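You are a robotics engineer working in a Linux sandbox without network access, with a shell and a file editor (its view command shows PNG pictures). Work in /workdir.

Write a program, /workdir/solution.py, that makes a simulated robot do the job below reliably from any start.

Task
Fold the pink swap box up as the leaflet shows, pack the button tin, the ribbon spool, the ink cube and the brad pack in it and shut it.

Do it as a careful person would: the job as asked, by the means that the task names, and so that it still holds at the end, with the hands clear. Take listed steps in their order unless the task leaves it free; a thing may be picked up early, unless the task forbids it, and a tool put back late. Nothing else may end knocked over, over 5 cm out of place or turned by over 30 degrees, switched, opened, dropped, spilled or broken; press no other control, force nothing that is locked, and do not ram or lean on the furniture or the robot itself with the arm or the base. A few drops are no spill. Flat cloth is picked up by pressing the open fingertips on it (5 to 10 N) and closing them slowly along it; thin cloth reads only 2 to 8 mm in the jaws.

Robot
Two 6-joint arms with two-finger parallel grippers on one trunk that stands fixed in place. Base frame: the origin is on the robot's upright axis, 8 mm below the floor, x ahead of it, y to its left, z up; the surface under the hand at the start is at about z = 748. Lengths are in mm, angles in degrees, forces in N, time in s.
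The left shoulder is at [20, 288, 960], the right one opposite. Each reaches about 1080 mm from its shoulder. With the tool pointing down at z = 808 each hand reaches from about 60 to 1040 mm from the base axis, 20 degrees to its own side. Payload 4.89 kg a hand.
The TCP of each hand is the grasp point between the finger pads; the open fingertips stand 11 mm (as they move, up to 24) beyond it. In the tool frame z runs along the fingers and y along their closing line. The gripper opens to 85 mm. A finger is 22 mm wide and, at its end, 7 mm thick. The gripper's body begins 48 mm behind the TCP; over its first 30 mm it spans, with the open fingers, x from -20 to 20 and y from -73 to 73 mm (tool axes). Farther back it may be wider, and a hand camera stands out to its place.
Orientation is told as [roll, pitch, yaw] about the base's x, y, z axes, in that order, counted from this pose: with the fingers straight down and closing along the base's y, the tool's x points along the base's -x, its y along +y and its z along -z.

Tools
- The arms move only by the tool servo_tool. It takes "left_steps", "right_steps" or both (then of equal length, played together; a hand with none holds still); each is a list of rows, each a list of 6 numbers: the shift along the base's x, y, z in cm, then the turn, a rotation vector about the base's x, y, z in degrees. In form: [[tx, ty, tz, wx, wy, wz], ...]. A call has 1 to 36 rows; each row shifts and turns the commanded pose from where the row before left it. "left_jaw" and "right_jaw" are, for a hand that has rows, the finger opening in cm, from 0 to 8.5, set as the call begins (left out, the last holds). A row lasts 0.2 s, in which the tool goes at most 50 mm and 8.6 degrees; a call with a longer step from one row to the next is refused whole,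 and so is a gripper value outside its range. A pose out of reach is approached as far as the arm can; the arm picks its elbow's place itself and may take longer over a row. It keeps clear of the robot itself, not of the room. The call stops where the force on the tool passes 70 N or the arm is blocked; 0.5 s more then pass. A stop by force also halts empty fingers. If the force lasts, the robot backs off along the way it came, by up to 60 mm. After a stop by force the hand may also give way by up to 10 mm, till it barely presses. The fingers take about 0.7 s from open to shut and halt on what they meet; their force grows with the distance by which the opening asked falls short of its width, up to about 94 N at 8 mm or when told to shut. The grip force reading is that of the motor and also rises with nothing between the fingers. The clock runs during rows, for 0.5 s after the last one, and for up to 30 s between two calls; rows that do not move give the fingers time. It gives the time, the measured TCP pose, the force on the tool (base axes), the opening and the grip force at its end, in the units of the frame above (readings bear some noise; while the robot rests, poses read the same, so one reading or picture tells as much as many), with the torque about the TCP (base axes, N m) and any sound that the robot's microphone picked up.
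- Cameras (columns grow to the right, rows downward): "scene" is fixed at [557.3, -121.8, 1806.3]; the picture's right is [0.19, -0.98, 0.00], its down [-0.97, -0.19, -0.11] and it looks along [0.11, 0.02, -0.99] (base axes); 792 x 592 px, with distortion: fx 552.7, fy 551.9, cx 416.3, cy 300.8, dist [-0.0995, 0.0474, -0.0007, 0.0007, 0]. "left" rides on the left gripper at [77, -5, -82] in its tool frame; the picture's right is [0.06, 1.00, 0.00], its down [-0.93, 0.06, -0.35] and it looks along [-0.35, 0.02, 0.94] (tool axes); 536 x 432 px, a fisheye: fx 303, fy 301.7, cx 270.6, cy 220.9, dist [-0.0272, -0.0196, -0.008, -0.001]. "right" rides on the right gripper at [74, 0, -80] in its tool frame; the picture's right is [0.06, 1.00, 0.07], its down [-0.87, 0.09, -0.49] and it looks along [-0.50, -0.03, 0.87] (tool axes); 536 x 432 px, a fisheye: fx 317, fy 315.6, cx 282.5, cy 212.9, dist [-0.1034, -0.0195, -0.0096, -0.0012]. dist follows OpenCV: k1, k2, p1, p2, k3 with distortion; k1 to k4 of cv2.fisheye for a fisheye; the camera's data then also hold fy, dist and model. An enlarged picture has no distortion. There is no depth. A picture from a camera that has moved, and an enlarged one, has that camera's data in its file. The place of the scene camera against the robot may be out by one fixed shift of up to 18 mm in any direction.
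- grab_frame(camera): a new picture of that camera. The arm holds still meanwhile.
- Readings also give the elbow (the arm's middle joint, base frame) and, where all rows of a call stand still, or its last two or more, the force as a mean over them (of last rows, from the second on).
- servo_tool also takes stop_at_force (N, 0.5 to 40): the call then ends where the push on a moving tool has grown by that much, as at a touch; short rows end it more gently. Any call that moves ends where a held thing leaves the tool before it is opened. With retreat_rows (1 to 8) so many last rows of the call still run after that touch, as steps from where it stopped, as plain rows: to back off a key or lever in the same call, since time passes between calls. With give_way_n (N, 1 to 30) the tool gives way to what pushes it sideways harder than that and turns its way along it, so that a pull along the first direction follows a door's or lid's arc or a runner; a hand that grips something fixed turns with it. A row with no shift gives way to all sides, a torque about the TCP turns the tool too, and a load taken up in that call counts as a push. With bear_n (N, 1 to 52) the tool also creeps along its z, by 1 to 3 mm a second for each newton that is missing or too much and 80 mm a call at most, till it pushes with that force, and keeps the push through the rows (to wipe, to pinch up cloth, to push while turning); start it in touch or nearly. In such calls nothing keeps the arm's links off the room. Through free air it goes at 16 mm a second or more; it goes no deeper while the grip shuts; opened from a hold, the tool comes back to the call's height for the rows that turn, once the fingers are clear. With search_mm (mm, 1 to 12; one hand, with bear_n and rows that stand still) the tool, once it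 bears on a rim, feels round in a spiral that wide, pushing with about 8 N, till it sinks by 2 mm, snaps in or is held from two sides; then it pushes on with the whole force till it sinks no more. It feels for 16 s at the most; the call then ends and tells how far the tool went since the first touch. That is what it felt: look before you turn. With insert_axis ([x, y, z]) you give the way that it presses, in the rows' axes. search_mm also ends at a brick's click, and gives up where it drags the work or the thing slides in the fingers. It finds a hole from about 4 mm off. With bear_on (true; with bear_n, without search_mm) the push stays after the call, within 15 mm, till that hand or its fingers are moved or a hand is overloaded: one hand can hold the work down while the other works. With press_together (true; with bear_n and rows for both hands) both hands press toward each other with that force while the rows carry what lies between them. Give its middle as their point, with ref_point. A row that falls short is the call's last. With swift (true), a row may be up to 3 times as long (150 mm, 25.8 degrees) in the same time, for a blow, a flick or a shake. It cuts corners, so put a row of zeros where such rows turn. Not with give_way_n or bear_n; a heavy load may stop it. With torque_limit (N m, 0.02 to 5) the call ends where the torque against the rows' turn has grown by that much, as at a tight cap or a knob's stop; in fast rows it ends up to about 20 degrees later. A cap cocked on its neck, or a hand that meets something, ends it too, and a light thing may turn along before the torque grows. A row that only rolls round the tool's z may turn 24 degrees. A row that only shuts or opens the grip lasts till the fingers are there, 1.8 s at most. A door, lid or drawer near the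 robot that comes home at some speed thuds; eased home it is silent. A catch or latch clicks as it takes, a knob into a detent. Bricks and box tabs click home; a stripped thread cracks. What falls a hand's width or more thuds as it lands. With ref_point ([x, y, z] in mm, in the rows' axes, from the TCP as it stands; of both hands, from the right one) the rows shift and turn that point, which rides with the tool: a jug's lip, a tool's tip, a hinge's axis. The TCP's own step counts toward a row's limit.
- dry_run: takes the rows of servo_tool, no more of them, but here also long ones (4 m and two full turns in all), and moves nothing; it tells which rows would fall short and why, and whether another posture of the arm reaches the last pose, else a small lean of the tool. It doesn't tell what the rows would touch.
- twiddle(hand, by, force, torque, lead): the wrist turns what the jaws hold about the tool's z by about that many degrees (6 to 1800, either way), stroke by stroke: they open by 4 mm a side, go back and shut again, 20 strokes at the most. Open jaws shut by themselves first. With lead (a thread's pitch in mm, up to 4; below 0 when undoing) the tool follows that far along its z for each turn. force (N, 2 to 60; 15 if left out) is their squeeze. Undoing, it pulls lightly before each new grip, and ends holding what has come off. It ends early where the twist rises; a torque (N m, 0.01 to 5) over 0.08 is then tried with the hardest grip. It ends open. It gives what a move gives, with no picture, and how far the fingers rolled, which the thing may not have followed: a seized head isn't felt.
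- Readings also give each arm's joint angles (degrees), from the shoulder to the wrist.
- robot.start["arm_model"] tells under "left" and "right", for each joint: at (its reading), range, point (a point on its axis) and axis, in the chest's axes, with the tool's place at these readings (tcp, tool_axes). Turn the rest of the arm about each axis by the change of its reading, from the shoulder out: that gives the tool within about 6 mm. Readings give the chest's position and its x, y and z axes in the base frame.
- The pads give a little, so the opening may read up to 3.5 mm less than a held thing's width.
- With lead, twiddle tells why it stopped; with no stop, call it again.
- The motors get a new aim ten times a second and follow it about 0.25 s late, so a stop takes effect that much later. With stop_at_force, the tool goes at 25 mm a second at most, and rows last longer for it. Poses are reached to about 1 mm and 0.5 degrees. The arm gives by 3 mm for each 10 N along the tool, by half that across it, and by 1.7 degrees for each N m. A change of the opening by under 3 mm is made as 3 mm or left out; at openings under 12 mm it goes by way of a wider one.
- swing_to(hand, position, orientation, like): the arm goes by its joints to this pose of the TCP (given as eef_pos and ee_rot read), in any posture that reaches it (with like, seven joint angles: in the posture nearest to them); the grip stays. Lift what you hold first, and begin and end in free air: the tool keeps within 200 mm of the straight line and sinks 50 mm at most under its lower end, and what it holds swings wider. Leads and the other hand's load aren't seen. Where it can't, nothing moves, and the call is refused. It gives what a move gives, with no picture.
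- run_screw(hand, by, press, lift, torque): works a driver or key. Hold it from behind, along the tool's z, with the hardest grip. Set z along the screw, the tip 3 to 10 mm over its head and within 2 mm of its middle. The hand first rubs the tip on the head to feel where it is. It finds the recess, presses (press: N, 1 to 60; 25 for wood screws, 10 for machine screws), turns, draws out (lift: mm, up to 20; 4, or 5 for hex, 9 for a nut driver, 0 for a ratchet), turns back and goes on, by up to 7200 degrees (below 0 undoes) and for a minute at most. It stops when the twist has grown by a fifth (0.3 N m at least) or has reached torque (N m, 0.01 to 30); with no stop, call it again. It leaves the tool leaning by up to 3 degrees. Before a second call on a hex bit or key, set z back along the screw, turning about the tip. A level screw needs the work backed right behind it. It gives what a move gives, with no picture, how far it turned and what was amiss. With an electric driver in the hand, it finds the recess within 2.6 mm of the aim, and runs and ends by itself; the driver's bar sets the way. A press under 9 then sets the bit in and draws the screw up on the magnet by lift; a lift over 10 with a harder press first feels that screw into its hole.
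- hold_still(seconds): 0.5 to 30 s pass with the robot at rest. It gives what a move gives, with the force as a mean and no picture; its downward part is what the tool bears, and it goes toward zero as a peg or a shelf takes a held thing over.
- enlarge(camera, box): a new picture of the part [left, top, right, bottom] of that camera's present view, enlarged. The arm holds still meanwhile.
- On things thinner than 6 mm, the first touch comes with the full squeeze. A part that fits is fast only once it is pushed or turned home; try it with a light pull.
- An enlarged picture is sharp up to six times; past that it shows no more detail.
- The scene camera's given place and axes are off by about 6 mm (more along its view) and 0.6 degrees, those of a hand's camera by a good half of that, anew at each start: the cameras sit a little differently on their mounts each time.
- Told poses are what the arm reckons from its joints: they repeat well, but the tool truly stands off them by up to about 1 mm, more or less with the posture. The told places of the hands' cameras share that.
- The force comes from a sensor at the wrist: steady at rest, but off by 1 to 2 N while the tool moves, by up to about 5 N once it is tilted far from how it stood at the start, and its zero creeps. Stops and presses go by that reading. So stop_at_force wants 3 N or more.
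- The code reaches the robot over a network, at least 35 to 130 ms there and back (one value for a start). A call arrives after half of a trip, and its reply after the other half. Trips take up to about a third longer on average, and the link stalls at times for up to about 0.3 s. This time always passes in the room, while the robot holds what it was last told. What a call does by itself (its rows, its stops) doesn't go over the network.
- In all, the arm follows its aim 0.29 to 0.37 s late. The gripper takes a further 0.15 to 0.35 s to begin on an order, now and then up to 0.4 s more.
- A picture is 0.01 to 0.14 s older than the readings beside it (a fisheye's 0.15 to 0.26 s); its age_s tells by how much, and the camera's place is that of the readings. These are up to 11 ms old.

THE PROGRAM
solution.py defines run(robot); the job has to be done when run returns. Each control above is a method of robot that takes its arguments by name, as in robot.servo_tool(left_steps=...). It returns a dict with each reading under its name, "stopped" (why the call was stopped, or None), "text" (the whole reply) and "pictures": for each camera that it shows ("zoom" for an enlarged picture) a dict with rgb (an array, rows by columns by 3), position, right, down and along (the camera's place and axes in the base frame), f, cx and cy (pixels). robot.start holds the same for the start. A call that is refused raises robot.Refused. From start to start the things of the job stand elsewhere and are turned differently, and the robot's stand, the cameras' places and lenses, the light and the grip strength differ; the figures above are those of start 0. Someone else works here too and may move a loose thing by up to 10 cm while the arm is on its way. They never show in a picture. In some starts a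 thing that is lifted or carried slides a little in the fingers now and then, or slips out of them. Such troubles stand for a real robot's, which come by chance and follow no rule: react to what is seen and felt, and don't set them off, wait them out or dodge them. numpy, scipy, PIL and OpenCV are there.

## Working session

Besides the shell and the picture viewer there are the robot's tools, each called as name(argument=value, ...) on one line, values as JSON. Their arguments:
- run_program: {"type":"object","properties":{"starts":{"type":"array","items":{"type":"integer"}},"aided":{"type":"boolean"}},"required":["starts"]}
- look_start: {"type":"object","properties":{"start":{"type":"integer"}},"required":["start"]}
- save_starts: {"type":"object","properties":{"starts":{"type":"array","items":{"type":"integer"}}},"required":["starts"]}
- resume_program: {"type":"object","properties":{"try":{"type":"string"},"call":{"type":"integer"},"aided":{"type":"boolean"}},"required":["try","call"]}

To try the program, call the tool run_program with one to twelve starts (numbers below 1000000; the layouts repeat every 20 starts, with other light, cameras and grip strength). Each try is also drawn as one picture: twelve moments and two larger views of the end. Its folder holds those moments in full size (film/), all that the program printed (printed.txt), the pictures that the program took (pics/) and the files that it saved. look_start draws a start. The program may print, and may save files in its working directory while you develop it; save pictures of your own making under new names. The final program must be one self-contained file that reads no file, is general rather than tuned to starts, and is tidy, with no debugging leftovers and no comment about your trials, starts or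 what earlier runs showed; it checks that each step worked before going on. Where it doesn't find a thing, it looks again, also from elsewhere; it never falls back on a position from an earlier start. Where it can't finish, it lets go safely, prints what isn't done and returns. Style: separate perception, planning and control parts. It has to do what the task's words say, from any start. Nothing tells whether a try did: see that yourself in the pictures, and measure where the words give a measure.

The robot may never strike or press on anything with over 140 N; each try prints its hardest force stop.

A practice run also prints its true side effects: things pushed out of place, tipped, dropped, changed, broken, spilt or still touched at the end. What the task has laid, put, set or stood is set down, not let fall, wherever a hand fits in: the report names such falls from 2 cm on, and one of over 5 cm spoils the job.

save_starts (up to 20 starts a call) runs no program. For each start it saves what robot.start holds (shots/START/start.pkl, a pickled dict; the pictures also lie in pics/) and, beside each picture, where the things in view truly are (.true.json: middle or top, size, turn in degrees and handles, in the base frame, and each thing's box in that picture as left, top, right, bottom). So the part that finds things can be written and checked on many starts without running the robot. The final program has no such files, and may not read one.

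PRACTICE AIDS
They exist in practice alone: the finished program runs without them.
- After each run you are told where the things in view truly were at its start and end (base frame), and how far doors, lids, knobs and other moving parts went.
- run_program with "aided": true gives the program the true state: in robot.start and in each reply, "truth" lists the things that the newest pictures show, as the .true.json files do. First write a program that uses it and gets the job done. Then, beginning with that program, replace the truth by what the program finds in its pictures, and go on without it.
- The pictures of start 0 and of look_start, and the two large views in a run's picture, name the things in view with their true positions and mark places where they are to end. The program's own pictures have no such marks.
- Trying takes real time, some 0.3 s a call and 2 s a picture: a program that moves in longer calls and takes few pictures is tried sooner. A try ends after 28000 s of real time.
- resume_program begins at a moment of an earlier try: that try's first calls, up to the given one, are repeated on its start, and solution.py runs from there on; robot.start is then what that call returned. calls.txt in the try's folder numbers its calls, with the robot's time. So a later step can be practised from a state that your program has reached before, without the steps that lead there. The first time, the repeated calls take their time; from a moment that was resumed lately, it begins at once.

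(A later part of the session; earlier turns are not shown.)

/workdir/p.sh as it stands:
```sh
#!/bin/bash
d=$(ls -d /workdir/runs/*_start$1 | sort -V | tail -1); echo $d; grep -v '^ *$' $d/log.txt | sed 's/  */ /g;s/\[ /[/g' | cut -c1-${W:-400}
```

```bash
cd /workdir && W=900 ./p.sh 82 | tail -40; cat src/60_job.py
```

```text
 L7 0.92 rs=94 rfe=-38 rbe=-37
# fold_ear left front ear t=93 c59 gl 1.1 0.95 press r 27N dwell 1N 26N lfe=148 ls=82 l: [-1 1 0] 
 L8 0.95 ls=82 lfe=89
# fold_ear left back ear t=124 c72 gl 1.2 0.89 press r 29N dwell 2N 30N lbe=151 l: [0 0 1] 
 L9 0.95 lbe=89
# fold_ear right front ear t=158 c86 gl 0.7 0.96 press l 30N dwell 29N 1N rfe=149 rs=83 r: [1 -1 -1] 
 L10 0.95 rs=84 rfe=89 rbe=-39
# fold_ear right back ear t=189 c99 gl 0.6 0.96 press r 32N dwell 1N 32N rbe=150 l: [2 -1 0] 
 L11 0.96 rbe=87
# square_side left side t=220 c113 gl 0.7 0.97 press r 32N dwell 6N 30N ls=92 l: [0 0 0] 
 L12 0.95 ls=93
# square_side right side t=242 c127 gl 0.2 0.98 press l 31N dwell 34N 11N rs=92 r: [1 0 0] 
 L13 0.95 rs=93
# raise_front t=262 c141 gl 1.0 0.90 press l 36N feel 0.0mm 3.6N feel -2.0mm 6.5N dwell 35N 4N iw=12 wt=72 fw=90 r: [0 -1 0] 
 L14 0.95 fw=50 wt=42(+4)
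# lock_front t=293 c159 gl 0.6 0.80 press l 19N r:near+roll+turn [1 0 6] t0 fw=90 wt=99 iw=33 r:clasp+rock [0 1 10] t0 fw=90 wt=60 iw=120 r:squeeze [1 -1 12] t0 fw=90 wt=60 iw=119 press l 30N r:ease [2 -1 -2] t0 fw=90 wt=89 iw=92 : click, click r:open+leave [0 -1 0] t0 fw=89 wt=89 iw=90 
 L15 0.95 fw=90 wt=92 iw=88 lfe=84(-5) rfe=83(-6)
# raise_back t=328 c181 gl 0.5 0.93 press r 30N feel 0.0mm 3.8N feel -1.0mm 6.9N dwell 2N 31N bw=45 l: [1 -1 -1] 
 L16 0.89 wt=90 iw=90 bw=13 l=21 f=3 rs=90 lfe=90 rfe=90 lw=2
# shape_lid t=360 c199 spin l lw 38 45 spin l rw 36 -90 spin l f 35 -15 gl 1.1 0.88 press r 30N l: [2 1 2] tow 2.2mm -11N grip 90N dwell 11N 30N f=-1 l=7 bw=84
 L17 0.84 bw=48 l=42 f=-2 lw=-0 rw=-4(-4)
 spin l lw 38 45 l: [1 0 0] dwell 5N 9N lw=170 l=38 bw=52 r: [0 -2 -5] 
 L18 0.83 lw=104(+4) rw=-1
 spin l rw 35 -135 l: [0 0 0] dwell 4N 8N rw=162 lw=100 r: [2 0 -5] 
 L19 0.93 f=6(+6) lw=98 rw=90(-5)
 spin l f 34 75 l: [0 1 0] 
 L20 0.84 bw=46(-5) l=35(-5) f=8(+7) lw=91(-9) rw=90(-5)
 press r 30N dwell 7N 29N f=114 l=25 lw=99 l: [-2 3 0] 
 L21 0.86 bw=19 l=17 f=64 lw=100 rw=95
# pack button tin t=502 c258 I22 but [1.8 1.1] lower False 0.3mm g47.6/1N g47.6/21N gl 0.5 0.89 g47.6/21N lower True 5.5mm r:leave [0 0 -1] I23 but [-1.9 1.3]
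# pack ribbon spool t=526 c274 I24 rib [-0.2 1.1] lower False -0.7mm g43.2/0N g40.4/1N g40.4/20N gl 0.3 0.90 g40.4/19N lower True 4.3mm r:leave [0 -1 0] I25 rib [-0.2 -0.7]
# pack ink cube t=550 c291 I26 ink [1.3 3.4 -0.8] lower False -0.3mm g36.4/0N g33.2/0N g31.6/24N g31.6/45N gl 0.3 0.89 g31.6/44N lower True 4.4mm r:leave [0 0 0] I27 ink [3.8 1.8 1.3]
# pack brad pack t=576 c309 I28 bra [-0.4 1.3 -0.4] lower False 0.3mm g36.0/0N
 STOP@316 stopped in row 3 (right hand): the held thing left the tool; the commanded pose is now the measured one []
 g32.8/0N g30.0/0N g29.2/23N gl 0.3 0.91 g29.2/23N lower True 7.0mm r:leave [0 -1 0] : crack I29 bra [2. -0. -0.2]
# shut t=603 c328 
 L30 0.85 
 gl 0.5 0.84 l:near+raise [1 1 5] t0 l=57 f=67 l:dive [2 -1 3] t0 bw=36 l=36 lbe=88 rbe=88 l:stand+spread to 28+spread to 57+spread to 85+swing [3 0 4] t0 bw=90 l=58 f=65 lbe=90 rbe=90 r:near+bend [1 -8 1] t0 bw=84 l=68 f=108 lbe=89 rbe=89 r:away [1 -2 -2] t0 bw=86 l=80 f=92 lbe=89 rbe=90 l:down [1 0 2] t0 bw=88 l=92 f=88 lbe=90 rbe=90 r:press [1 -2 -2] t0 bw=88 l=94 f=86 lbe=90 rbe=90 l:leave [1 0 0] t0 l=94 f=86 r:leave [0 -1 -2] t0 bw=88 l=94 f=86 lbe=90 rbe=90 dwell 2N 3N f=86 bw=88 l=94
 L31 0.88 bw=86 l=94 f=64(-21)
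real 845.7399234771729
# ======================================================================================
# The job
# ======================================================================================

WORK_AREA = 650.0, 0.0, 745.0
TRIES = 6
ANY_FOLD = range(0, 126, 2)
SIDEWAYS = -45, 0, 45, 135, 180, 225
FRONT_AT_REST = {"front wall": 50.0, "wall top": 38.0}
SPRUNG = {"front wall": range(0, 64, 4), "wall top": range(0, 60, 4)}
LID_SCAN = {"back wall": range(0, 94, 3), "lid": range(-2, 100, 3)}


class Bench:
    """What is known of the things on the table, kept up to date by looking."""

    def __init__(self, rig, planner):
        self.rig, self.planner, self.eyes = rig, planner, Eyes(rig)
        self.box, self.settled = Box(*WORK_AREA, 0.0), {"inner wall"}
        self.leaflet, self.items = None, {}

    @property
    def table(self):
        return self.box.place[2]

    def go(self, goals):
        self.rig.travel(goals, dict.fromkeys(goals, OPEN))

    def park(self, aside=210.0):
        self.go({hand: self.planner.park(hand, self.table, aside) for hand in HANDS})

    def pictures(self, points, margin=45.0, hands=HANDS, back=190.0, height=295.0):
        """Views of some points from the scene camera and from the hands' lookouts."""
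        self.go({hand: self.planner.home(hand, self.box.place, back, height) for hand in hands})
        around = (points[::5, None] + circle(margin)).reshape(-1, 3)
        return [self.eyes.grab(camera, around) for camera in ("scene", *hands)]

    def align(self, box, views, doubt):
        """Fit the flat box and the cameras' mounts; doubt is how far off the table's height may be."""
        self.eyes.learn_colours(box, views)
        return BoxFit(box, views, height=doubt, mounts=self.eyes.mounts).run((20, 14, 8, 5, 3, 3))

    def find_blank(self, doubt, views=()):
        """Search the table for the flat box; new pictures are taken with the arms out of the way."""
        for aside in (320.0, 210.0, ASIDE):
            if not views:
                self.park(aside)
                views = [self.eyes.grab(camera) for camera in self.eyes.mounts]
            self.eyes.mounts.update({camera: np.zeros(6) for camera in self.eyes.mounts})
            scene = [view for view in views if view.camera == "scene"]
            box = self.align(search_box(self.box, scene, 450, range(0, 360, 4)), views, doubt)
            if agreement(box, views) > SURE:
                self.box = box
                return
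            views = ()
        raise Trouble("the flat box is not to be seen")

    def calibrate(self, doubt, *yaws):
        """Learn how the cameras sit, from views of the blank; one hand also looks down at each yaw."""
        for _ in range(3):
            hand, views = self.planner.nearest(self.box.place), self.pictures(self.box.points())
            for yaw in yaws:
                self.go({hand: self.planner.overhead(hand, self.box.place, yaw),
                         OTHER[hand]: self.planner.home(OTHER[hand], self.box.place, 330)})
                views.append(self.eyes.grab(hand))
            box = self.align(self.box, views, doubt)
            if min(agreement(box, [view]) for view in views) > SURE:
                self.box = box
                return
            self.find_blank(doubt)
        raise Trouble("the cameras do not agree on where the box is")

    def look(self, *scans, hands=HANDS, back=190.0):
        """Measure the box anew, from farther off if the first pictures do not show it."""
        extremes = [{name: angles[end] for ranges in scans for name, angles in ranges.items()}
                    for end in (0, -1)]
        points = np.vstack([self.box.folded(folds).points() for folds in ({}, *extremes)])
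        for farther, margin in ((0, 45.0), (90, 150.0), (200, 200.0)):
            views = self.pictures(points, margin, hands, back + farther, 295 + farther / 3)
            found = track_box(self.box, views, scans, self.settled)
            if found:
                self.box = found
                return views
        raise Trouble("the box is not to be seen")

    def glance(self, hands):
        """A last look from where the hands are; gives the small correction that it calls for."""
        views, before = [self.eyes.grab(hand) for hand in hands], self.box.pose
        bent = [name for name, fold in self.box.folds.items() if abs(fold) > 10 and name not in self.settled]
        found = BoxFit(self.box, views, bent).run((5, 3))
        if agreement(found, views) < 0.35 or np.abs(found.place - self.box.place).max() > 5:
            raise Blocked("the box is no longer where it was")
        self.box.place = found.place
        return found.pose @ inverse(before)

    def spot(self, name, view, centre, half):
        """Look for a supply about a place, and note where it is."""
        level = CARD if self.in_box(centre) else BOARD
        item = find_item(view, name, np.array([*centre[:2], self.table + level]), half)
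        if item:
            self.items[name] = item
        return item

    def in_box(self, place):
        return bool(on_panel("base", carry(inverse(self.box.pose), place[:3])))

    def packed(self, name):
        return np.linalg.norm(self.items[name].place - slot(self.box, name)[:3, 3]) < 15

    def haunts(self, name):
        """Where to look for a supply: from where it was to the box, else by the others, else anywhere."""
        if name in self.items:
            last, box = self.items[name].place, self.box.place[:3]
            return (last, 190), ((last + box) / 2, np.linalg.norm(last - box) / 2 + 200)
        if self.items:
            return [(item.place, 190) for item in self.items.values()]
        return [] if SUPPLIES[name].round else [(self.box.place, 600)]

    def survey(self, *names):
        """Find the leaflet and these supplies, from various sides if need be; gives the scene view."""
        for aside in (210.0, ASIDE, 320.0):
            self.park(aside)
            scene = self.eyes.grab("scene")
            if self.leaflet is None:
                self.leaflet = find_leaflet(scene, self.box)
            for view in itertools.chain([scene], map(self.eyes.grab, HANDS)):
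                names = [name for name in names
                         if not any(self.spot(name, view, *haunt) for haunt in self.haunts(name))]
                if self.leaflet is not None and not names:
                    return scene
        raise Trouble("the leaflet or one of the supplies is not to be seen")


class Job:
    def __init__(self, robot):
        self.rig = Rig(robot)
        self.planner = Planner(self.rig.arms)
        self.bench = Bench(self.rig, self.planner)
        self.sides, self.unsure = SIDES, []

    @property
    def box(self):
        return self.bench.box

    def expect(self, folds):
        self.bench.box = self.box.folded({name: folds[name] for name in folds.keys() - self.bench.settled})

    def steps(self):
        """Each step with its name; a step is given its count of earlier tries and tells if it is done."""
        yield "find the box", self.get_ready
        yield "raise one side", functools.partial(self.raise_side, 0)
        yield "raise the other side", functools.partial(self.raise_side, 1)
        for ear in EARS:
            yield f"fold in the {ear}", functools.partial(self.fold_ear, ear)
        for side in SIDES:
            yield f"square the {side}", functools.partial(self.square_side, side)
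        yield "raise the front wall", self.raise_front
        yield "lock the front wall over the ears", self.lock_front
        yield "raise the back wall", self.raise_back
        yield "fold the lid's wings and flap", self.shape_lid
        for name in SUPPLIES:
            yield f"pack the {name}", functools.partial(self.pack, name)
        yield "shut the box", self.shut

    def attempt(self, step):
        reason = "it did not come out right"
        for tries in range(TRIES):
            try:
                if step(tries):
                    return
            except Blocked as hitch:
                reason = str(hitch)
                self.rig.withdraw(self.bench.table)
                self.bench.look(*self.unsure)
        raise Trouble(reason)

    # ---- moves that several steps share

    def tap(self, spot, force):
        """Press a fingertip on a spot given in the box's axes; tells how high it is felt to lie."""
        hand, spot = self.planner.nearest(self.box.place), carry(self.box.pose, spot)
        pose = self.planner.overhead(hand, spot, 0, fingertip(0))
        self.rig.travel({hand: above(pose, HOVER), OTHER[hand]: self.planner.home(OTHER[hand], spot, 330)},
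                        {hand: 0.0})
        self.rig.press(hand, pose, force)
        height = self.rig.pose(hand)[2, 3] - fingertip(0)
        self.rig.move({hand: [above(pose, 5), above(pose, HOVER)]})
        return height

    def make_room(self, edge, *choices):
        """Slide the box, if need be, to where a panel's edge lies free and some routes are in reach."""
        move = self.planner.roomier(self.box, [edge], choices)
        routes = either_way(slide_routes(self.box, move))
        if not (move.any() and routes):
            return
        homes = {hand: self.planner.home(hand, self.box.place, 330) for hand in HANDS}
        score, hand, route, _ = max((self.planner.beside(self.box, routes, hand, homes[OTHER[hand]])
                                     for hand in HANDS), key=lambda stage: stage.score)
        if score > 0:
            self.bench.go({**homes, hand: route["near"].poses[0]})
            self.rig.follow(hand, corrected(route, self.bench.glance(HANDS)))
            self.bench.box = self.box.moved(*move[:2])
            self.bench.look()

    def take_places(self, stage):
        """One hand comes to the start of its route and the other over its hold; both are then put right."""
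        if stage.score < CRAMPED:
            raise Blocked("the arms have no room for it")
        worker, holder, first = stage.worker, OTHER[stage.worker], next(iter(stage.route.values()))
        self.rig.travel({worker: first.poses[0], holder: hover(stage.hold)},
                        {worker: first.gap, holder: 0.0})
        correction = self.bench.glance(HANDS)
        return stage._replace(route=corrected(stage.route, correction), hold=correction @ stage.hold)

    def pin(self, stage, force=32.0):
        self.rig.press(OTHER[stage.worker], stage.hold, force)

    def release(self, stage):
        self.rig.move({OTHER[stage.worker]: [above(stage.hold, 8), hover(stage.hold)]})

    def plan(self, routes, *passing):
        """The best way to run one of the routes while the box's panels pass through the given folds."""
        holds, keep_off = base_holds(self.box), swept(self.box, *passing)
        return self.planner.pair(self.box, either_way(routes), holds, keep_off)

    def work(self, routes, *passing):
        """Run one of the routes on the pinned box."""
        stage = self.take_places(self.plan(routes, *passing))
        self.pin(stage)
        self.rig.follow(stage.worker, stage.route)
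        self.release(stage)

    def check(self, folds):
        self.expect(folds)
        self.bench.look(*self.unsure)
        return self.box.folds

    # ---- the steps

    def get_ready(self, tries):
        self.bench.find_blank(10.0, [] if tries else list(self.bench.eyes.first.values()))
        self.bench.calibrate(10.0)
        self.box.place[2] = self.tap(CARD * Z, 16.0) - CARD
        self.bench.calibrate(0.3, -85, 85)
        scene = self.bench.survey(*reversed(SUPPLIES))
        self.bench.look()
        outlines = self.bench.leaflet, find_board(scene, self.box, self.bench.items.values())
        self.planner.furnish(self.box, *outlines, find_table(scene, self.box, outlines))
        self.sides = sorted(SIDES, key=self.handiness, reverse=True)
        return True

    def handiness(self, side):
        """How easily a side can be raised with the box where it is."""
        routes = list(side_routes(self.box, side, 167, 0.0))
        move = self.planner.roomier(self.box, [side], [routes])
        return min(self.plan(routes, {side: 160}).score, 20) - np.linalg.norm(move) / 15

    def raise_side(self, index, tries):
        side = self.sides[index]
        ears = family([side])[1:]
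        self.unsure = [{side: ANY_FOLD}] + [{ear: range(-60, 40, 2)} for ear in ears]
        again = self.box.folds[side] > 60
        self.make_room(side, side_routes(self.box, side, 167, 0.0))
        self.work(side_routes(self.box, side, 167 + 3 * again, 6.0 + 4 * again), {side: 90}, {side: 160})
        return self.check({side: 93.0, **dict.fromkeys(ears, -40.0)})[side] > 88

    def fold_ear(self, ear, tries):
        self.unsure = [{ear: ANY_FOLD}]
        bend = 157 + 5 * (self.box.folds[ear] > 60)
        self.work(ear_routes(self.box, ear, bend), *({ear: fold} for fold in (90, 120, bend)))
        return self.check({ear: 89.0, PANELS[ear].parent: 85.0})[ear] > 85 - tries

    def square_side(self, side, tries):
        self.unsure = []
        if self.box.folds[side] < 89:
            self.work(side_routes(self.box, side, 99, 3.0))
            self.check({side: 90.0})
        return self.box.folds[side] > 86.5

    def raise_front(self, tries):
        self.unsure = [SPRUNG]
        raised = self.box.folded(FRONT_AT_REST)
        self.make_room("inner wall", front_raise_routes(self.box), front_lock_routes(raised))
        self.work(front_raise_routes(self.box), {"front wall": 90}, {"front wall": 90, "wall top": 80})
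        return self.check(FRONT_AT_REST)["front wall"] > 35

    def lock_front(self, tries):
        self.bench.settled.clear()
        if tries and self.box.folds["front wall"] < 65:
            self.bench.look({**SPRUNG, "inner wall": range(0, 72, 8)})
        self.unsure = [dict(zip(FRONT, (range(38, 96, 4), range(30, 96, 12), range(0, 100, 8))))]
        keep_off = swept(self.box, *(dict(zip(FRONT, (90, 90, fold))) for fold in (0, 45)))
        routes, holds = either_way(front_lock_routes(self.box)), base_holds(self.box, SIDEWAYS)
        stage = self.take_places(self.planner.pair(self.box, routes, holds, keep_off, sequel=tab_press))
        self.pin(stage, 22.0)
        worker, helper = stage.worker, OTHER[stage.worker]
        self.rig.follow(worker, stage.route, "near", "roll", "turn")
        try:
            self.seat_tabs(stage)
        finally:
            self.rig.move({helper: [above(self.rig.aims[helper], 15), hover(self.rig.aims[helper])]})
            self.rig.follow(worker, stage.route, "open", "leave")
        locked = dict.fromkeys(FRONT, 90.0)
        if self.check(locked)["front wall"] < 84 or ("click" not in self.rig.heard and tries < 2):
            return False
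        self.expect({**locked, **dict.fromkeys(SIDES + EARS[::2], 90.0)})
        self.bench.settled.update(TRAY)
        return True

    def seat_tabs(self, stage):
        """One hand squeezes the doubled wall flat, and eases its grip once the other bears on the top."""
        worker, helper, press = stage.worker, OTHER[stage.worker], tab_press(self.box, stage.hold)
        self.rig.relax(helper, 5.0)
        for _ in range(3):
            self.rig.follow(worker, stage.route, "clasp", "rock")
            if self.rig.gap(worker) < 4 * CARD:
                break
        else:
            raise Blocked("the tabs wedge on the base")
        self.rig.move({helper: [above(stage.hold, 75), above(press, 20)]})
        for force in (30.0, 37.0, 44.0):
            self.rig.follow(worker, stage.route, "squeeze")
            self.rig.press(helper, press, force)
            self.rig.follow(worker, stage.route, "ease")
            if "click" in self.rig.heard:
                return self.rig.jaws(worker, 16.0, 3)
            self.rig.move({helper: [above(press, 10)]})

    def raise_back(self, tries):
        """An ear that stands out over the wall would hold it down, so it is folded in again first."""
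        for ear in EARS[1::2]:
            if self.box.folds[ear] < 85:
                self.fold_ear(ear, tries)
        self.unsure = [{"back wall": range(0, 64, 2), "lid": range(-4, 50, 2)}]
        self.make_room("flap", back_routes(self.box))
        self.work(back_routes(self.box), {"back wall": 85, "lid": 15})
        self.check(LID_AT_REST)
        return self.box.reach("flap")[1] > 60

    def spin(self, hand, panel):
        pose = self.rig.aims[hand]
        score, move, yaw = self.planner.spin(panel, self.box, hand, pose)
        if score < 2 * CRAMPED:
            raise Blocked(f"the arms have no room to fold the {panel}")
        self.rig.follow(hand, {"spin": spin_leg(self.box, pose, yaw, move)})
        self.bench.box = self.box.moved(*move[:2], yaw)

    def shape_lid(self, tries):
        """One hand holds the lid upright and turns the box so that the other can get at each wing."""
        self.unsure = [LID_SCAN] + [{name: ANY_FOLD} for name in (*WINGS, "flap")]
        if self.box.folds["flap"] < 40:
            self.expect({wing: 0.0 for wing in WINGS if self.box.folds[wing] < 80})
            hand = self.take_lid()
            try:
                self.look_past(hand)
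                for wing in WINGS:
                    self.fold_wing(hand, wing)
            except Blocked:
                self.rig.withdraw(self.bench.table, [OTHER[hand]])
                self.rig.follow(hand, lid_release_route(self.box, self.rig.aims[hand]))
                raise
            self.fold_flap(hand)
        return self.check({**LID_AT_REST, "flap": 66.0})["flap"] >= 40

    def take_lid(self):
        """Pinch the upright lid, and pull the back wall square with it so that its crease is set.

        The wall is then let back to where its springs balance, with its foot just off the table.
        """
        stage = self.take_places(self.planner.lid_stage(self.box))
        hand, held, eased = stage.worker, lid_raised(self.box, 90), balanced(self.box)
        self.pin(stage)
        self.rig.follow(hand, stage.route)
        if self.rig.gap(hand) < 1.0:
            raise Blocked("the fingers missed the lid")
        top = self.rig.tow(hand, wall_arc(held, self.rig.aims[hand], 90), 5.0)
        self.rig.wait(4.0)
        back = wall_arc(lid_upright(held, 90), above(top, 3), eased.folds["back wall"])
        self.rig.move({hand: back}, stride=8.0)
        self.release(stage)
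        self.bench.box = eased
        return hand

    def look_past(self, hand, *scans):
        """Look with the free hand; the lid stands upright in the other, which tells how the back wall leans.

        From one side it can only be told whether a wing is folded at all.
        """
        about = {name: round(self.box.folds[name]) for name in UPRIGHT}
        nearby = {name: range(fold - 21, fold + 22, 3) for name, fold in about.items()}
        self.bench.look(nearby, *scans, hands=[OTHER[hand]], back=330)
        out = carry(inverse(self.box.hinge("back wall")), self.rig.pose(hand)[:3, 3])[0]
        wall = np.degrees(np.arccos(np.clip(out / PANELS["back wall"].length, 0, 0.95)))
        self.bench.box = lid_upright(self.box, wall)
        self.expect({wing: 90.0 * (self.box.folds[wing] > 45) for wing in WINGS})

    def fold_wing(self, hand, wing):
        worker = OTHER[hand]
        for _ in range(2):
            if self.box.folds[wing]:
                break
            self.spin(hand, wing)
            route = self.planner.wing_stage(wing, self.box, hand, self.rig.aims[hand]).route
            self.rig.travel({worker: route["near"].poses[0]}, {worker: 0.0})
            self.rig.follow(worker, route)
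            self.expect({wing: 91.0})
            self.look_past(hand, {wing: ANY_FOLD})
        if not self.box.folds[wing]:
            raise Blocked(f"the {wing} does not stay folded")

    def fold_flap(self, hand):
        self.spin(hand, "flap")
        self.look_past(hand)
        stage = self.planner.flap_stage(self.box, hand, self.rig.aims[hand])
        self.rig.travel({OTHER[hand]: hover(stage.hold)}, {OTHER[hand]: 0.0})
        self.pin(stage)
        self.rig.follow(hand, stage.route)
        self.release(stage)

    def pack(self, name, tries):
        self.unsure = []
        self.planner.admit_to_board()
        if tries:
            self.bench.survey(name)
            if self.bench.packed(name):
                return True
        hand, route = self.hover_over(name)
        start, take = route["take"].poses
        self.rig.move({hand: [route["near"].poses[-1], start, start]}, {hand: route["take"].gap})
        if self.rig.lower(hand, take, 6.0):
            raise Blocked(f"the fingers met something on their way down to the {name}")
        self.rig.grip(hand, SUPPLIES[name].width)
        try:
            self.rig.move({hand: route["carry"].poses})
            self.bench.glance(HANDS)
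        except Blocked:
            self.rig.retrace(hand, route["carry"].poses)
            self.rig.set_down(hand, take)
            raise
        self.rig.set_down(hand, *route["put"].poses)
        self.rig.follow(hand, route, "leave")
        self.bench.spot(name, self.bench.eyes.grab(hand), slot(self.box, name)[:3, 3], 40)
        return self.bench.packed(name)

    def peer(self, hand, pose, item):
        self.rig.move({hand: [pose] * 2})
        return self.bench.spot(item.name, self.bench.eyes.grab(hand), item.place, 140)

    def hover_over(self, name):
        """Bring a hand over a supply and look again, till it is seen to lie still."""
        for _ in range(4):
            item = self.bench.items[name]
            others = [other for other in self.bench.items.values() if other is not item]
            score, hand, route, _ = self.planner.fetch(self.box, item, others)
            if score < -25:
                raise Blocked(f"no hand can get at the {name}")
            self.bench.go({hand: route["near"].poses[0],
                           OTHER[hand]: self.planner.park(OTHER[hand], self.bench.table, ASIDE)})
            high, low = route["near"].poses
            seen = self.peer(hand, low, item) or self.peer(hand, high, item)
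            if seen is None:
                raise Blocked(f"the {name} is no longer where it was")
            period = 90 if SUPPLIES[name].width == SUPPLIES[name].length else 180
            twist = (seen.yaw - item.yaw + period / 2) % period - period / 2
            if np.linalg.norm(seen.place - item.place) < 10 and abs(twist) < 12:
                correction = shift(*seen.place) @ turn(Z, twist) @ shift(*-item.place)
                route["carry"].poses[0] = correction @ route["carry"].poses[0]
                return hand, {**route, **corrected({"take": route["take"]}, correction)}
        raise Blocked(f"the {name} does not lie still")

    def shut(self, tries):
        self.unsure = [LID_SCAN]
        self.bench.settled.update((*WINGS, "flap"))
        self.bench.look()
        if self.box.folds["back wall"] + self.box.folds["lid"] < 150:
            self.tuck_lid_in()
        else:
            self.tap((0, -52, 53), 20.0)
        self.rig.wait(3.0)
        self.expect({"back wall": 88.0, "lid": 94.0})
        views = self.bench.look(LID_SCAN)
        folds = self.box.folds
        if folds["back wall"] > 75 and folds["lid"] > 65:
            folds["back wall"] = 88.0
            folds["lid"] = lid_fold(self.box, views)
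        return folds["back wall"] + folds["lid"] > 178

    def tuck_lid_in(self):
        """One hand brings the lid over; the other first backs the box, then leads the flap in."""
        stage = self.take_places(self.planner.shut_stage(self.box))
        lid, tuck = stage.route, tuck_route(self.box, stage.hold)
        worker, helper = stage.worker, OTHER[stage.worker]
        self.rig.move({helper: [above(stage.hold, height) for height in (8, 2, -3.5)]})
        self.rig.follow(worker, lid, *itertools.takewhile(lambda name: name != "enter", lid))
        self.rig.follow(helper, tuck, "near", "bend")
        self.rig.play({worker: lid["enter"].poses, helper: tuck["enter"].poses}, stop_at_force=25.0)
        self.rig.follow(helper, tuck, "away")
        self.rig.follow(worker, lid, "down")
        self.rig.follow(helper, tuck, "press")
        self.rig.follow(worker, lid, "leave")
        self.rig.follow(helper, tuck, "leave")


def run(robot):
    job = Job(robot)
    steps_left = list(job.steps())
    try:
        while steps_left:
            job.attempt(steps_left[0][1])
            steps_left.pop(0)
        print("The box is folded, packed and shut.")
    except (Trouble, Blocked, robot.Refused) as trouble:
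        job.rig.withdraw(job.bench.table)
        print(f"Stopped: {trouble}. Not done: " + "; ".join(name for name, _ in steps_left) + ".")
```

```bash
cd /workdir && cat src/50_rig.py; sed -n 1,140p src/30_routes.py
```

```text
# ======================================================================================
# Control: the robot
# ======================================================================================

class Rig:
    """Moves the hands through poses and keeps the newest readings."""

    ROWS = 36
    GIVE = 0.4
    CLEAR = 280.0

    def __init__(self, robot):
        self.robot, self.now, self.heard = robot, robot.start, ""
        self.arms = {hand: Arm(hand, robot.start) for hand in HANDS}
        self.aims = {hand: self.pose(hand) for hand in HANDS}

    def pose(self, hand):
        pose = shift(*self.now[hand + "_eef_pos"])
        pose[:3, :3] = Rotation.from_euler("xyz", self.now[hand + "_ee_rot"], degrees=True).as_matrix()
        return pose @ DOWN

    def force(self, hand):
        return np.array(self.now[hand + "_ft_force"], float)

    def gap(self, hand):
        return float(self.now[hand + "_opening"])

    def balls(self):
        parts = [self.arms[hand].balls(self.pose(hand), self.gap(hand)) for hand in HANDS]
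        return np.vstack([centres for centres, _ in parts]), np.hstack([radii for _, radii in parts])

    def note(self, reply):
        self.now = reply
        self.heard += "".join(line for line in reply["text"].splitlines() if "heard" in line)

    def wait(self, seconds):
        self.note(self.robot.hold_still(seconds=seconds))

    def play(self, tracks, jaws=None, **options):
        """Run one row for each pose."""
        jaws = {hand + "_jaw": gap / 10 for hand, gap in (jaws or {}).items()}
        count = max(map(len, tracks.values()))
        tracks = {hand: track + track[-1:] * (count - len(track)) for hand, track in tracks.items()}
        done = 0
        while done < count:
            part = {hand: [self.aims[hand]] + track[done:done + self.ROWS]
                    for hand, track in tracks.items()}
            rows = {hand + "_steps": [[*(move / 10).tolist(), *spin.tolist()]
                                      for move, spin in map(difference, poses, poses[1:])]
                    for hand, poses in part.items()}
            self.note(self.robot.servo_tool(**rows, **jaws, **options))
            stopped, short = self.now["stopped"], "out of reach" in self.now["text"]
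            if stopped or short:
                return self.recover(stopped, {hand: track[done:] for hand, track in tracks.items()})
            self.aims.update({hand: poses[-1] for hand, poses in part.items()})
            done += self.ROWS

    def recover(self, stopped, tracks):
        """A call also ends when a panel slips off the fingers; then the rest of it is still run."""
        rest = {hand: [self.aims[hand]] for hand in HANDS}
        for hand in HANDS:
            load = self.force(hand) * (np.linalg.norm(self.force(hand)) > 8)
            self.aims[hand] = shift(*(-self.GIVE * load)) @ self.pose(hand)
        if "left the tool" not in self.now["text"]:
            raise Blocked(stopped or "a pose was out of reach")
        row = re.search(r"stopped in row (\d+)", self.now["text"])
        for hand, track in tracks.items():
            rest[hand] = track[min(int(row[1]) if row else self.ROWS, len(track)) - 1:]
        self.move(rest)

    def move(self, paths, jaws=None, stride=45.0, swing=8.0, **options):
        """Lead each hand through its poses, by at most stride mm and swing degrees a row."""
        tracks = {}
        for hand, path in paths.items():
            tracks[hand] = []
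            for start, end in zip([self.aims[hand], *path], path):
                move, spin = difference(start, end)
                count = int(max(np.linalg.norm(move) / stride, np.linalg.norm(spin) / swing)) + 1
                for k in np.arange(1, count + 1) / count:
                    pose = turn(spin, k) @ start
                    pose[:3, 3] = start[:3, 3] + k * move
                    tracks[hand].append(pose)
        self.play(tracks, jaws, **options)

    def travel(self, goals, jaws=None, swift=True):
        """Go through free air, then take the measured poses as the commanded ones."""
        stride, swing = (70.0, 16.0) if swift else (40.0, 7.0)
        tracks = {}
        for hand, goal in goals.items():
            way = [self.aims[hand]] + self.arms[hand].glide(self.aims[hand], goal, 12)
            longest = np.linalg.norm(list(map(difference, way, way[1:])), axis=-1).max(axis=0)
            count = int(12 * (longest / (stride, swing)).max()) + 1
            tracks[hand] = self.arms[hand].glide(self.aims[hand], goal, count) + [goal]
        if len(tracks) == 2:
            _, lag = stagger(self.arms, {hand: [self.aims[hand]] + tracks[hand] for hand in HANDS})
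            for hand, delay in zip(HANDS, (-lag, lag)):
                tracks[hand] = [self.aims[hand]] * delay + tracks[hand]
        self.play(tracks, jaws, **({"swift": True} if swift else {}))
        for hand in goals:
            self.aims[hand] = self.pose(hand)

    def jaws(self, hand, gap, rows=2):
        self.play({hand: [self.aims[hand]] * rows}, {hand: gap})

    def feel(self, hand, way, unloaded, push):
        """Inch along a way till the hand pushes about as hard as wanted; gives the shift made."""
        start = self.aims[hand]
        for _ in range(2):
            missing = push - (unloaded - self.force(hand)) @ way
            if abs(missing) > 1.5:
                self.move({hand: [shift(*(way * np.clip(0.6 * missing, -2, 2))) @ self.aims[hand]] * 2})
        if (unloaded - self.force(hand)) @ way < 1.0:
            self.move({hand: [start]})
        return (self.aims[hand] - start)[:3, 3]

    def follow(self, hand, route, *names):
        """Run the named legs of a route, or all of them."""
        offset = np.zeros(3)
        for leg in (route[name] for name in names or route):
            start, unloaded = self.aims[hand], self.force(hand)
            poses = [shift(*offset) @ pose for pose in leg.poses]
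            guard = {"stop_at_force": leg.limit} if leg.limit else {}
            self.move({hand: poses}, {hand: leg.gap}, leg.stride, leg.swing, **guard)
            if leg.push:
                offset += self.feel(hand, unit((poses[-1] - start)[:3, 3]), unloaded, leg.push)
            if leg.dwell:
                self.wait(leg.dwell)

    def press(self, hand, pose, force):
        """Come down on something and bear on it by the arm's own springiness."""
        unloaded, depth = self.force(hand), self.GIVE * force
        heights = 8, 3, -2, -depth / 2, -depth, -depth
        self.move({hand: [above(pose, height) for height in heights]}, {hand: 0.0})
        for _ in range(2):
            missing = force - (self.force(hand) - unloaded)[2]
            if missing > 0.2 * force:
                depth += 1.2 * self.GIVE * min(missing, force / 2)
                self.move({hand: [above(pose, -depth)] * 2})
        if not 0.4 * force < (self.force(hand) - unloaded)[2] < force + 25:
            raise Blocked("the holding hand did not meet the card where it was seen")

    def tow(self, hand, way, force):
        """Follow a way as much higher or lower as keeps up an upward pull; gives its true end."""
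        unloaded, lift = self.force(hand), self.GIVE * force
        for pose in way + way[-1:]:
            self.move({hand: [above(pose, lift)] * 2}, stride=8.0)
            lift += self.GIVE * np.clip(force - (unloaded - self.force(hand))[2], -10, force)
        return above(way[-1], lift - self.GIVE * force)

    def relax(self, hand, force):
        """Bear on only lightly."""
        depth = self.pose(hand)[2, 3] - self.aims[hand][2, 3]
        self.move({hand: [above(self.aims[hand], depth - self.GIVE * force)]})

    def lower(self, hand, pose, force):
        """Go slowly toward a pose; tells whether a touch ended the move."""
        try:
            self.play({hand: [pose]}, stop_at_force=force)
        except Blocked:
            return True
        return False

    def holding(self, hand):
        return self.now[hand + "_grasp_force"] > 8.0

    def grip(self, hand, width):
        """Narrow the jaws step by step, so that they squeeze no harder than they need to."""
        for gap in np.arange(width + 1.5, width - 12, -3.1):
            self.jaws(hand, gap, 3)
            if self.holding(hand) and self.gap(hand) - gap > 2.2:
                return
        raise Blocked("the fingers closed on nothing")

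    def retrace(self, hand, way):
        """Go back along the part of a way that the hand has come."""
        reached = np.linalg.norm((np.array(way) - self.aims[hand])[:, :3, 3], axis=1).argmin()
        self.move({hand: way[reached::-1]})

    def set_down(self, hand, pose):
        """Lower what the hand holds till it stands, let go and draw the fingers off it."""
        if not self.holding(hand):
            raise Blocked("the thing slipped out of the fingers")
        self.move({hand: [above(pose, 14)]}, stride=20.0)
        self.lower(hand, above(pose, -5), 4.0)
        self.jaws(hand, self.gap(hand) + 8, 3)
        self.move({hand: [behind(pose, 20), behind(pose, 65)]})

    def withdraw(self, table, hands=HANDS):
        """Let go of any card, back off and rise; a hand that pins the box down goes last."""
        for hand in sorted(hands, key=lambda hand: self.force(hand)[2]):
            height = self.aims[hand][2, 3] - table
            if height < self.CLEAR:
                with contextlib.suppress(Blocked):
                    self.jaws(hand, OPEN if height > 120 else min(self.gap(hand) + 14, OPEN), 3)
                    clear = behind(self.aims[hand], 90)
                    rise = max(table + self.CLEAR - clear[2, 3], 0)
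                    self.move({hand: [clear, above(clear, rise)]}, stride=25.0)


# ======================================================================================
# Planning: the fingers' routes
# ======================================================================================
# A route maps names to legs in the order in which they run. Creases spring back by about
# two fifths, so each one is bent well past square and held there for some seconds.

Leg = namedtuple("Leg", "poses gap stride swing dwell push limit", defaults=(45.0, 8.0, 0.0, 0.0, 0.0))
ACROSS = turn(Z, 90)
UPRIGHT = {"back wall": 90.0, "lid": 0.0}
LID_AT_REST = {"back wall": 25.0, "lid": 14.0}
TUCK = steps(60.0, 76.0, 2.0)
SLOTS = dict(zip(SUPPLIES, itertools.product((-1, 1), (-25.0, 39.0))))


def touch(frame, point, facing=np.eye(4), spot=(0.0, 0.0, 0.0), gap=0.0):
    """The tool pose that puts a spot of the fingers on a point of the frame.

    The spot is counted from the middle of the fingertips, with y along the closing line and z
    toward the wrist; facing turns these axes against the frame's.
    """
    return frame @ shift(*point) @ facing @ shift(-spot[0], -spot[1], fingertip(gap) - spot[2]) @ DOWN


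def above(pose, height):
    return shift(z=height) @ pose


def behind(pose, distance):
    return pose @ shift(z=-distance)


def sweep(hinge, facing, radius, angles, along=0.0):
    """Poses in which the shut fingertips push a panel's outer face round its hinge."""
    poses = []
    for angle in angles:
        panel = hinge @ turn(Y, -angle)
        corner = np.clip(5 * facing[:3, :3].T @ panel[:3, 2], -1, 1) * (HALF_WIDTH, THICKNESS, 0)
        poses.append(touch(np.eye(4), carry(panel, (radius, along, -CARD / 2)), facing, corner))
    return poses


def bearing_of(frame):
    return turn(Z, atan2(frame[1, 0], frame[0, 0]))


def walk_route(floor, length, gap, roll, hand):
    """Get a flat edge off the table: one finger rubs it up, the other takes it over from below.

    Returns the legs and a function that places the second finger's corner in the hinge's plane.
    """
    half, skew, push = gap / 2 + THICKNESS, 5.0 * 74 / (gap + 14), 4.5
    rise = 2 * half * sin(roll) + 0.6
    edge = np.sqrt(length ** 2 - rise ** 2) - push

    def pose(point, yaw, tip, finger, up=0.0):
        facing = turn(Z, hand * yaw) @ turn(X, hand * tip)
        return touch(floor, point, facing, (-HALF_WIDTH, hand * finger * half, up), gap)

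    def first(out, height, yaw=skew, tip=0.0):
        return pose((out, hand * half, height), yaw, tip, 1)

    def second(out, height, up=0.0, level=False):
        return pose((out, spot[1], height), *((0, 0) if level else (-skew, roll)), -1, up)

    spot = edge, hand * half * (1 - 2 * cos(roll)), 0.6
    return {
        "near": Leg([first(length + 5, 95), first(length + 5, 6)], gap),
        "land": Leg([first(length + 5, -2)] * 2, gap, 3.0, push=3.5),
        "slide": Leg([first(length - push, -2)] * 2, gap, 3.0, push=7.0),
        "rub": Leg([first(edge, rise, skew, roll), first(edge, rise, 0, roll), second(edge, 0.6)],
                   gap, 4.0, 2.5),
    }, second


def side_routes(box, name, bend, dwell):
    hinge, fold = box.hinge(name), box.folds[name]
    floor, facing = hinge @ shift(z=-CARD / 2), bearing_of(hinge)
    ahead = sweep(hinge, facing, 40, steps(max(30, fold - 25), bend, 16))
    back = sweep(hinge, facing, 40, steps(bend - 17, 70, 20))
    finish = {"bend": Leg(ahead, 0.0, dwell=dwell), "leave": Leg(back + [above(back[-1], 60)], 0.0)}
    beside = touch(floor, (60, 0, 10))
    if fold > 20:
        yield {"near": Leg([above(beside, 85), beside], 0.0), **finish}
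        return
    for hand in (1, -1):
        route, finger = walk_route(floor, PANELS[name].length, 60.0, 4.5, hand)
        arc = [finger(46 * cos(angle), 46 * sin(angle) - 5) for angle in (20, 30, 45, 60)]
        yield {**route, "raise": Leg(arc, 60.0, 8.0), "regrip": Leg([beside] * 2, 0.0), **finish}


def ear_routes(box, name, bend):
    """Sweep an upright ear round with the flank of the shut fingers.

    Its tip must not dip into the creases under it, so a side that isn't locked yet is first eased
    outward, and the fingers push low down and climb as they go.
    """
    side = PANELS[name].parent
    hinge = box.folded({side: 90.0}).hinge(name)
    end = -np.sign(hinge[2, 1])

    def easing(facing, angle):
        return touch(np.eye(4), carry(box.hinge(side) @ turn(Y, -angle), (42, 62 * end, 12)), facing)

    def pushing(facing, angle):
        ear = hinge @ turn(Y, -angle)
        height = np.interp(angle, (-60, 0, 100), (16, 8, 28))
        flank = 12.5 + (50 - height) * max(facing[:3, 2] @ ear[:3, 2], 0)
        return touch(np.eye(4), carry(ear, (45, -height * end, -CARD / 2 - flank)), facing)

    for (lean, toward), yaw in itertools.product(((18, 40), (18, 0), (18, 75), (8, 30), (0, 0)), (0, 90)):
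        facing = bearing_of(box.hinge(side)) @ tilt(lean, toward * end) @ turn(Z, yaw)
        ease = [easing(facing, angle) for angle in (112, 80, 86)]
        ease = [above(ease[0], 60), *ease, above(ease[-1], 28)] if box.folds["front wall"] < 80 else []
        ahead = [pushing(facing, angle) for angle in steps(box.folds[name] - 22, bend, 16)]
        back = [pushing(facing, angle) for angle in steps(bend - 20, 68, 25)]
        yield {"near": Leg([*ease, above(ahead[0], 58 if ease else 85), ahead[0]], 0.0, 30.0),
               "bend": Leg(ahead[1:], 0.0, dwell=5.0, limit=12.0),
               "leave": Leg(back + [above(back[-1], 70)], 0.0)}


def front_raise_routes(box):
    floor = box.hinge("front wall") @ shift(z=-CARD / 2)
    over = [(53.5, 74), (30.5, 86), (2.5, 90), (-21.5, 84), (-35.5, 70), (-40.5, 56)]
    for hand in (1, -1):
        route, finger = walk_route(floor, 104.0, 42.0, 8.0, hand)
        arc = [finger(*point) for point in ((93.5, 14), (86.5, 28), (76.5, 48))]
        roll = [finger(*point, level=True) for point in over]
        yield {**route,
               "raise": Leg(arc + roll, 42.0, 12.0, 4.0, 3.0),
               "leave": Leg(roll[-2:0:-1] + [finger(70, 80, level=True), finger(75, 125, level=True)],
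                            42.0, 22.0)}


def front_lock_routes(box):
    """Roll the wall top and the inner wall over the ears, and clasp them with the tabs over their slots.

    The tabs would wedge on the base under a plain squeeze, so the hand rocks to lift them on.
    """
    def astride(out, height, lean=0.0, gap=0.0):
        return touch(box.hinge("front wall"), (out, aside, height - CARD / 2), tilt(lean) @ ACROSS,
```

```bash
cd /workdir && sed -n 308,328p runs/079_start82/calls.txt | cut -c1-400; cat dev/aid.py | head -120
```

```text
308 575.8 s servo_tool
309 575.8 s grab_frame
310 577.9 s servo_tool
311 579.4 s servo_tool
312 579.4 s grab_frame
313 581.5 s servo_tool
314 583.3 s servo_tool
315 585.0 s servo_tool
316 587.0 s servo_tool
317 587.8 s servo_tool
318 589.0 s servo_tool
319 590.2 s servo_tool
320 595.3 s servo_tool
321 595.4 s grab_frame
322 595.4 s grab_frame
323 596.7 s servo_tool
324 598.2 s servo_tool
325 600.0 s servo_tool
326 601.2 s servo_tool
327 602.6 s servo_tool
328 602.7 s grab_frame

def wrap(d): return (d+180)%360-180
import time,pickle
np.set_printoptions(precision=1,suppress=True,linewidth=200)
TN={'lid flap':'flap','left lid wing':'left wing','right lid wing':'right wing'}
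SHORT={n:''.join(w[0] for w in n.split()) for n in PANELS}
PIV={'back wall':(0,81.5),'front wall':(0,-81.5),'left side':(-91.5,0),'right side':(91.5,0)}
def true_box(tr,z0=None,prev=None):
    A=[];B=[];folds={};y0=None
    for x in tr:
        n=x['name'][14:]
        if x['name']=='pink swap box':A.append((0,0));B.append(x['centre'][:2]);zz=x['foot_top_z'][0];y0=x['yaw'];tl=x['tilt']
        elif n in PIV:A.append(PIV[n]);B.append(x['pivot'][:2])
        if 'moves' in x: folds[TN.get(n,n)]=x['now']
    if y0 is None:
        b=prev.folded(folds);b.seen=folds;b.tilt=-1;return b
    A=np.array(A,float)@[1,1j];B=np.array(B,float)@[1,1j]
    a=np.angle(np.sum((B-B.mean())*np.conj(A-A.mean()))+3300*np.exp(1j*np.radians(y0)));c=B.mean()-A.mean()*np.exp(1j*a)
    b=Box(c.real,c.imag,zz if z0 is None else z0,np.degrees(a))
    if prev: b.folds.update(prev.folds)
    b.folds.update(folds);b.seen=folds;b.tilt=tl
    return b
def show(b,keys=None):
    return '%s t%g '%(b.place,getattr(b,'tilt',0))+' '.join('%s=%.0f'%(SHORT[n],v) for n,v in b.folds.items() if n in getattr(b,'seen',b.folds) and (keys is None or SHORT[n] in keys.split()))
def zoom(robot,P,half,name):
    c=robot.start.setdefault('pictures',{}).get('scene')
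    if c is None: c=robot.start['pictures']['scene']=robot.grab_frame(camera='scene')['pictures']['scene']
    d=np.array(P)-c['position'];z=d@c['along'];u=c['f']*(d@c['right'])/z+c['cx'];v=c['f']*(d@c['down'])/z+c['cy'];k=half*c['f']/z
    r=robot.enlarge(camera='scene',box=[int(max(0,u-k*4/3)),int(max(0,v-k)),int(min(792,u+k*4/3)),int(min(592,v+k))])
    cv2.imwrite(name+'.jpg',r['pictures']['zoom']['rgb'][...,::-1]);return r
def snap(robot,cam,name):
    r=robot.grab_frame(camera=cam);cv2.imwrite(name+'.jpg',r['pictures'][cam]['rgb'][...,::-1]);return r
def patch_start(robot):
    rg=[[-170,170],[-95,112],[0,0],[2,164],[-66,273],[-170,170],[-175,175]]
    robot.start.setdefault('arm_model',{'left':{'point':[[60,420,0]],'range':rg},'right':{'point':[[60,-420,0]],'range':rg}})
```

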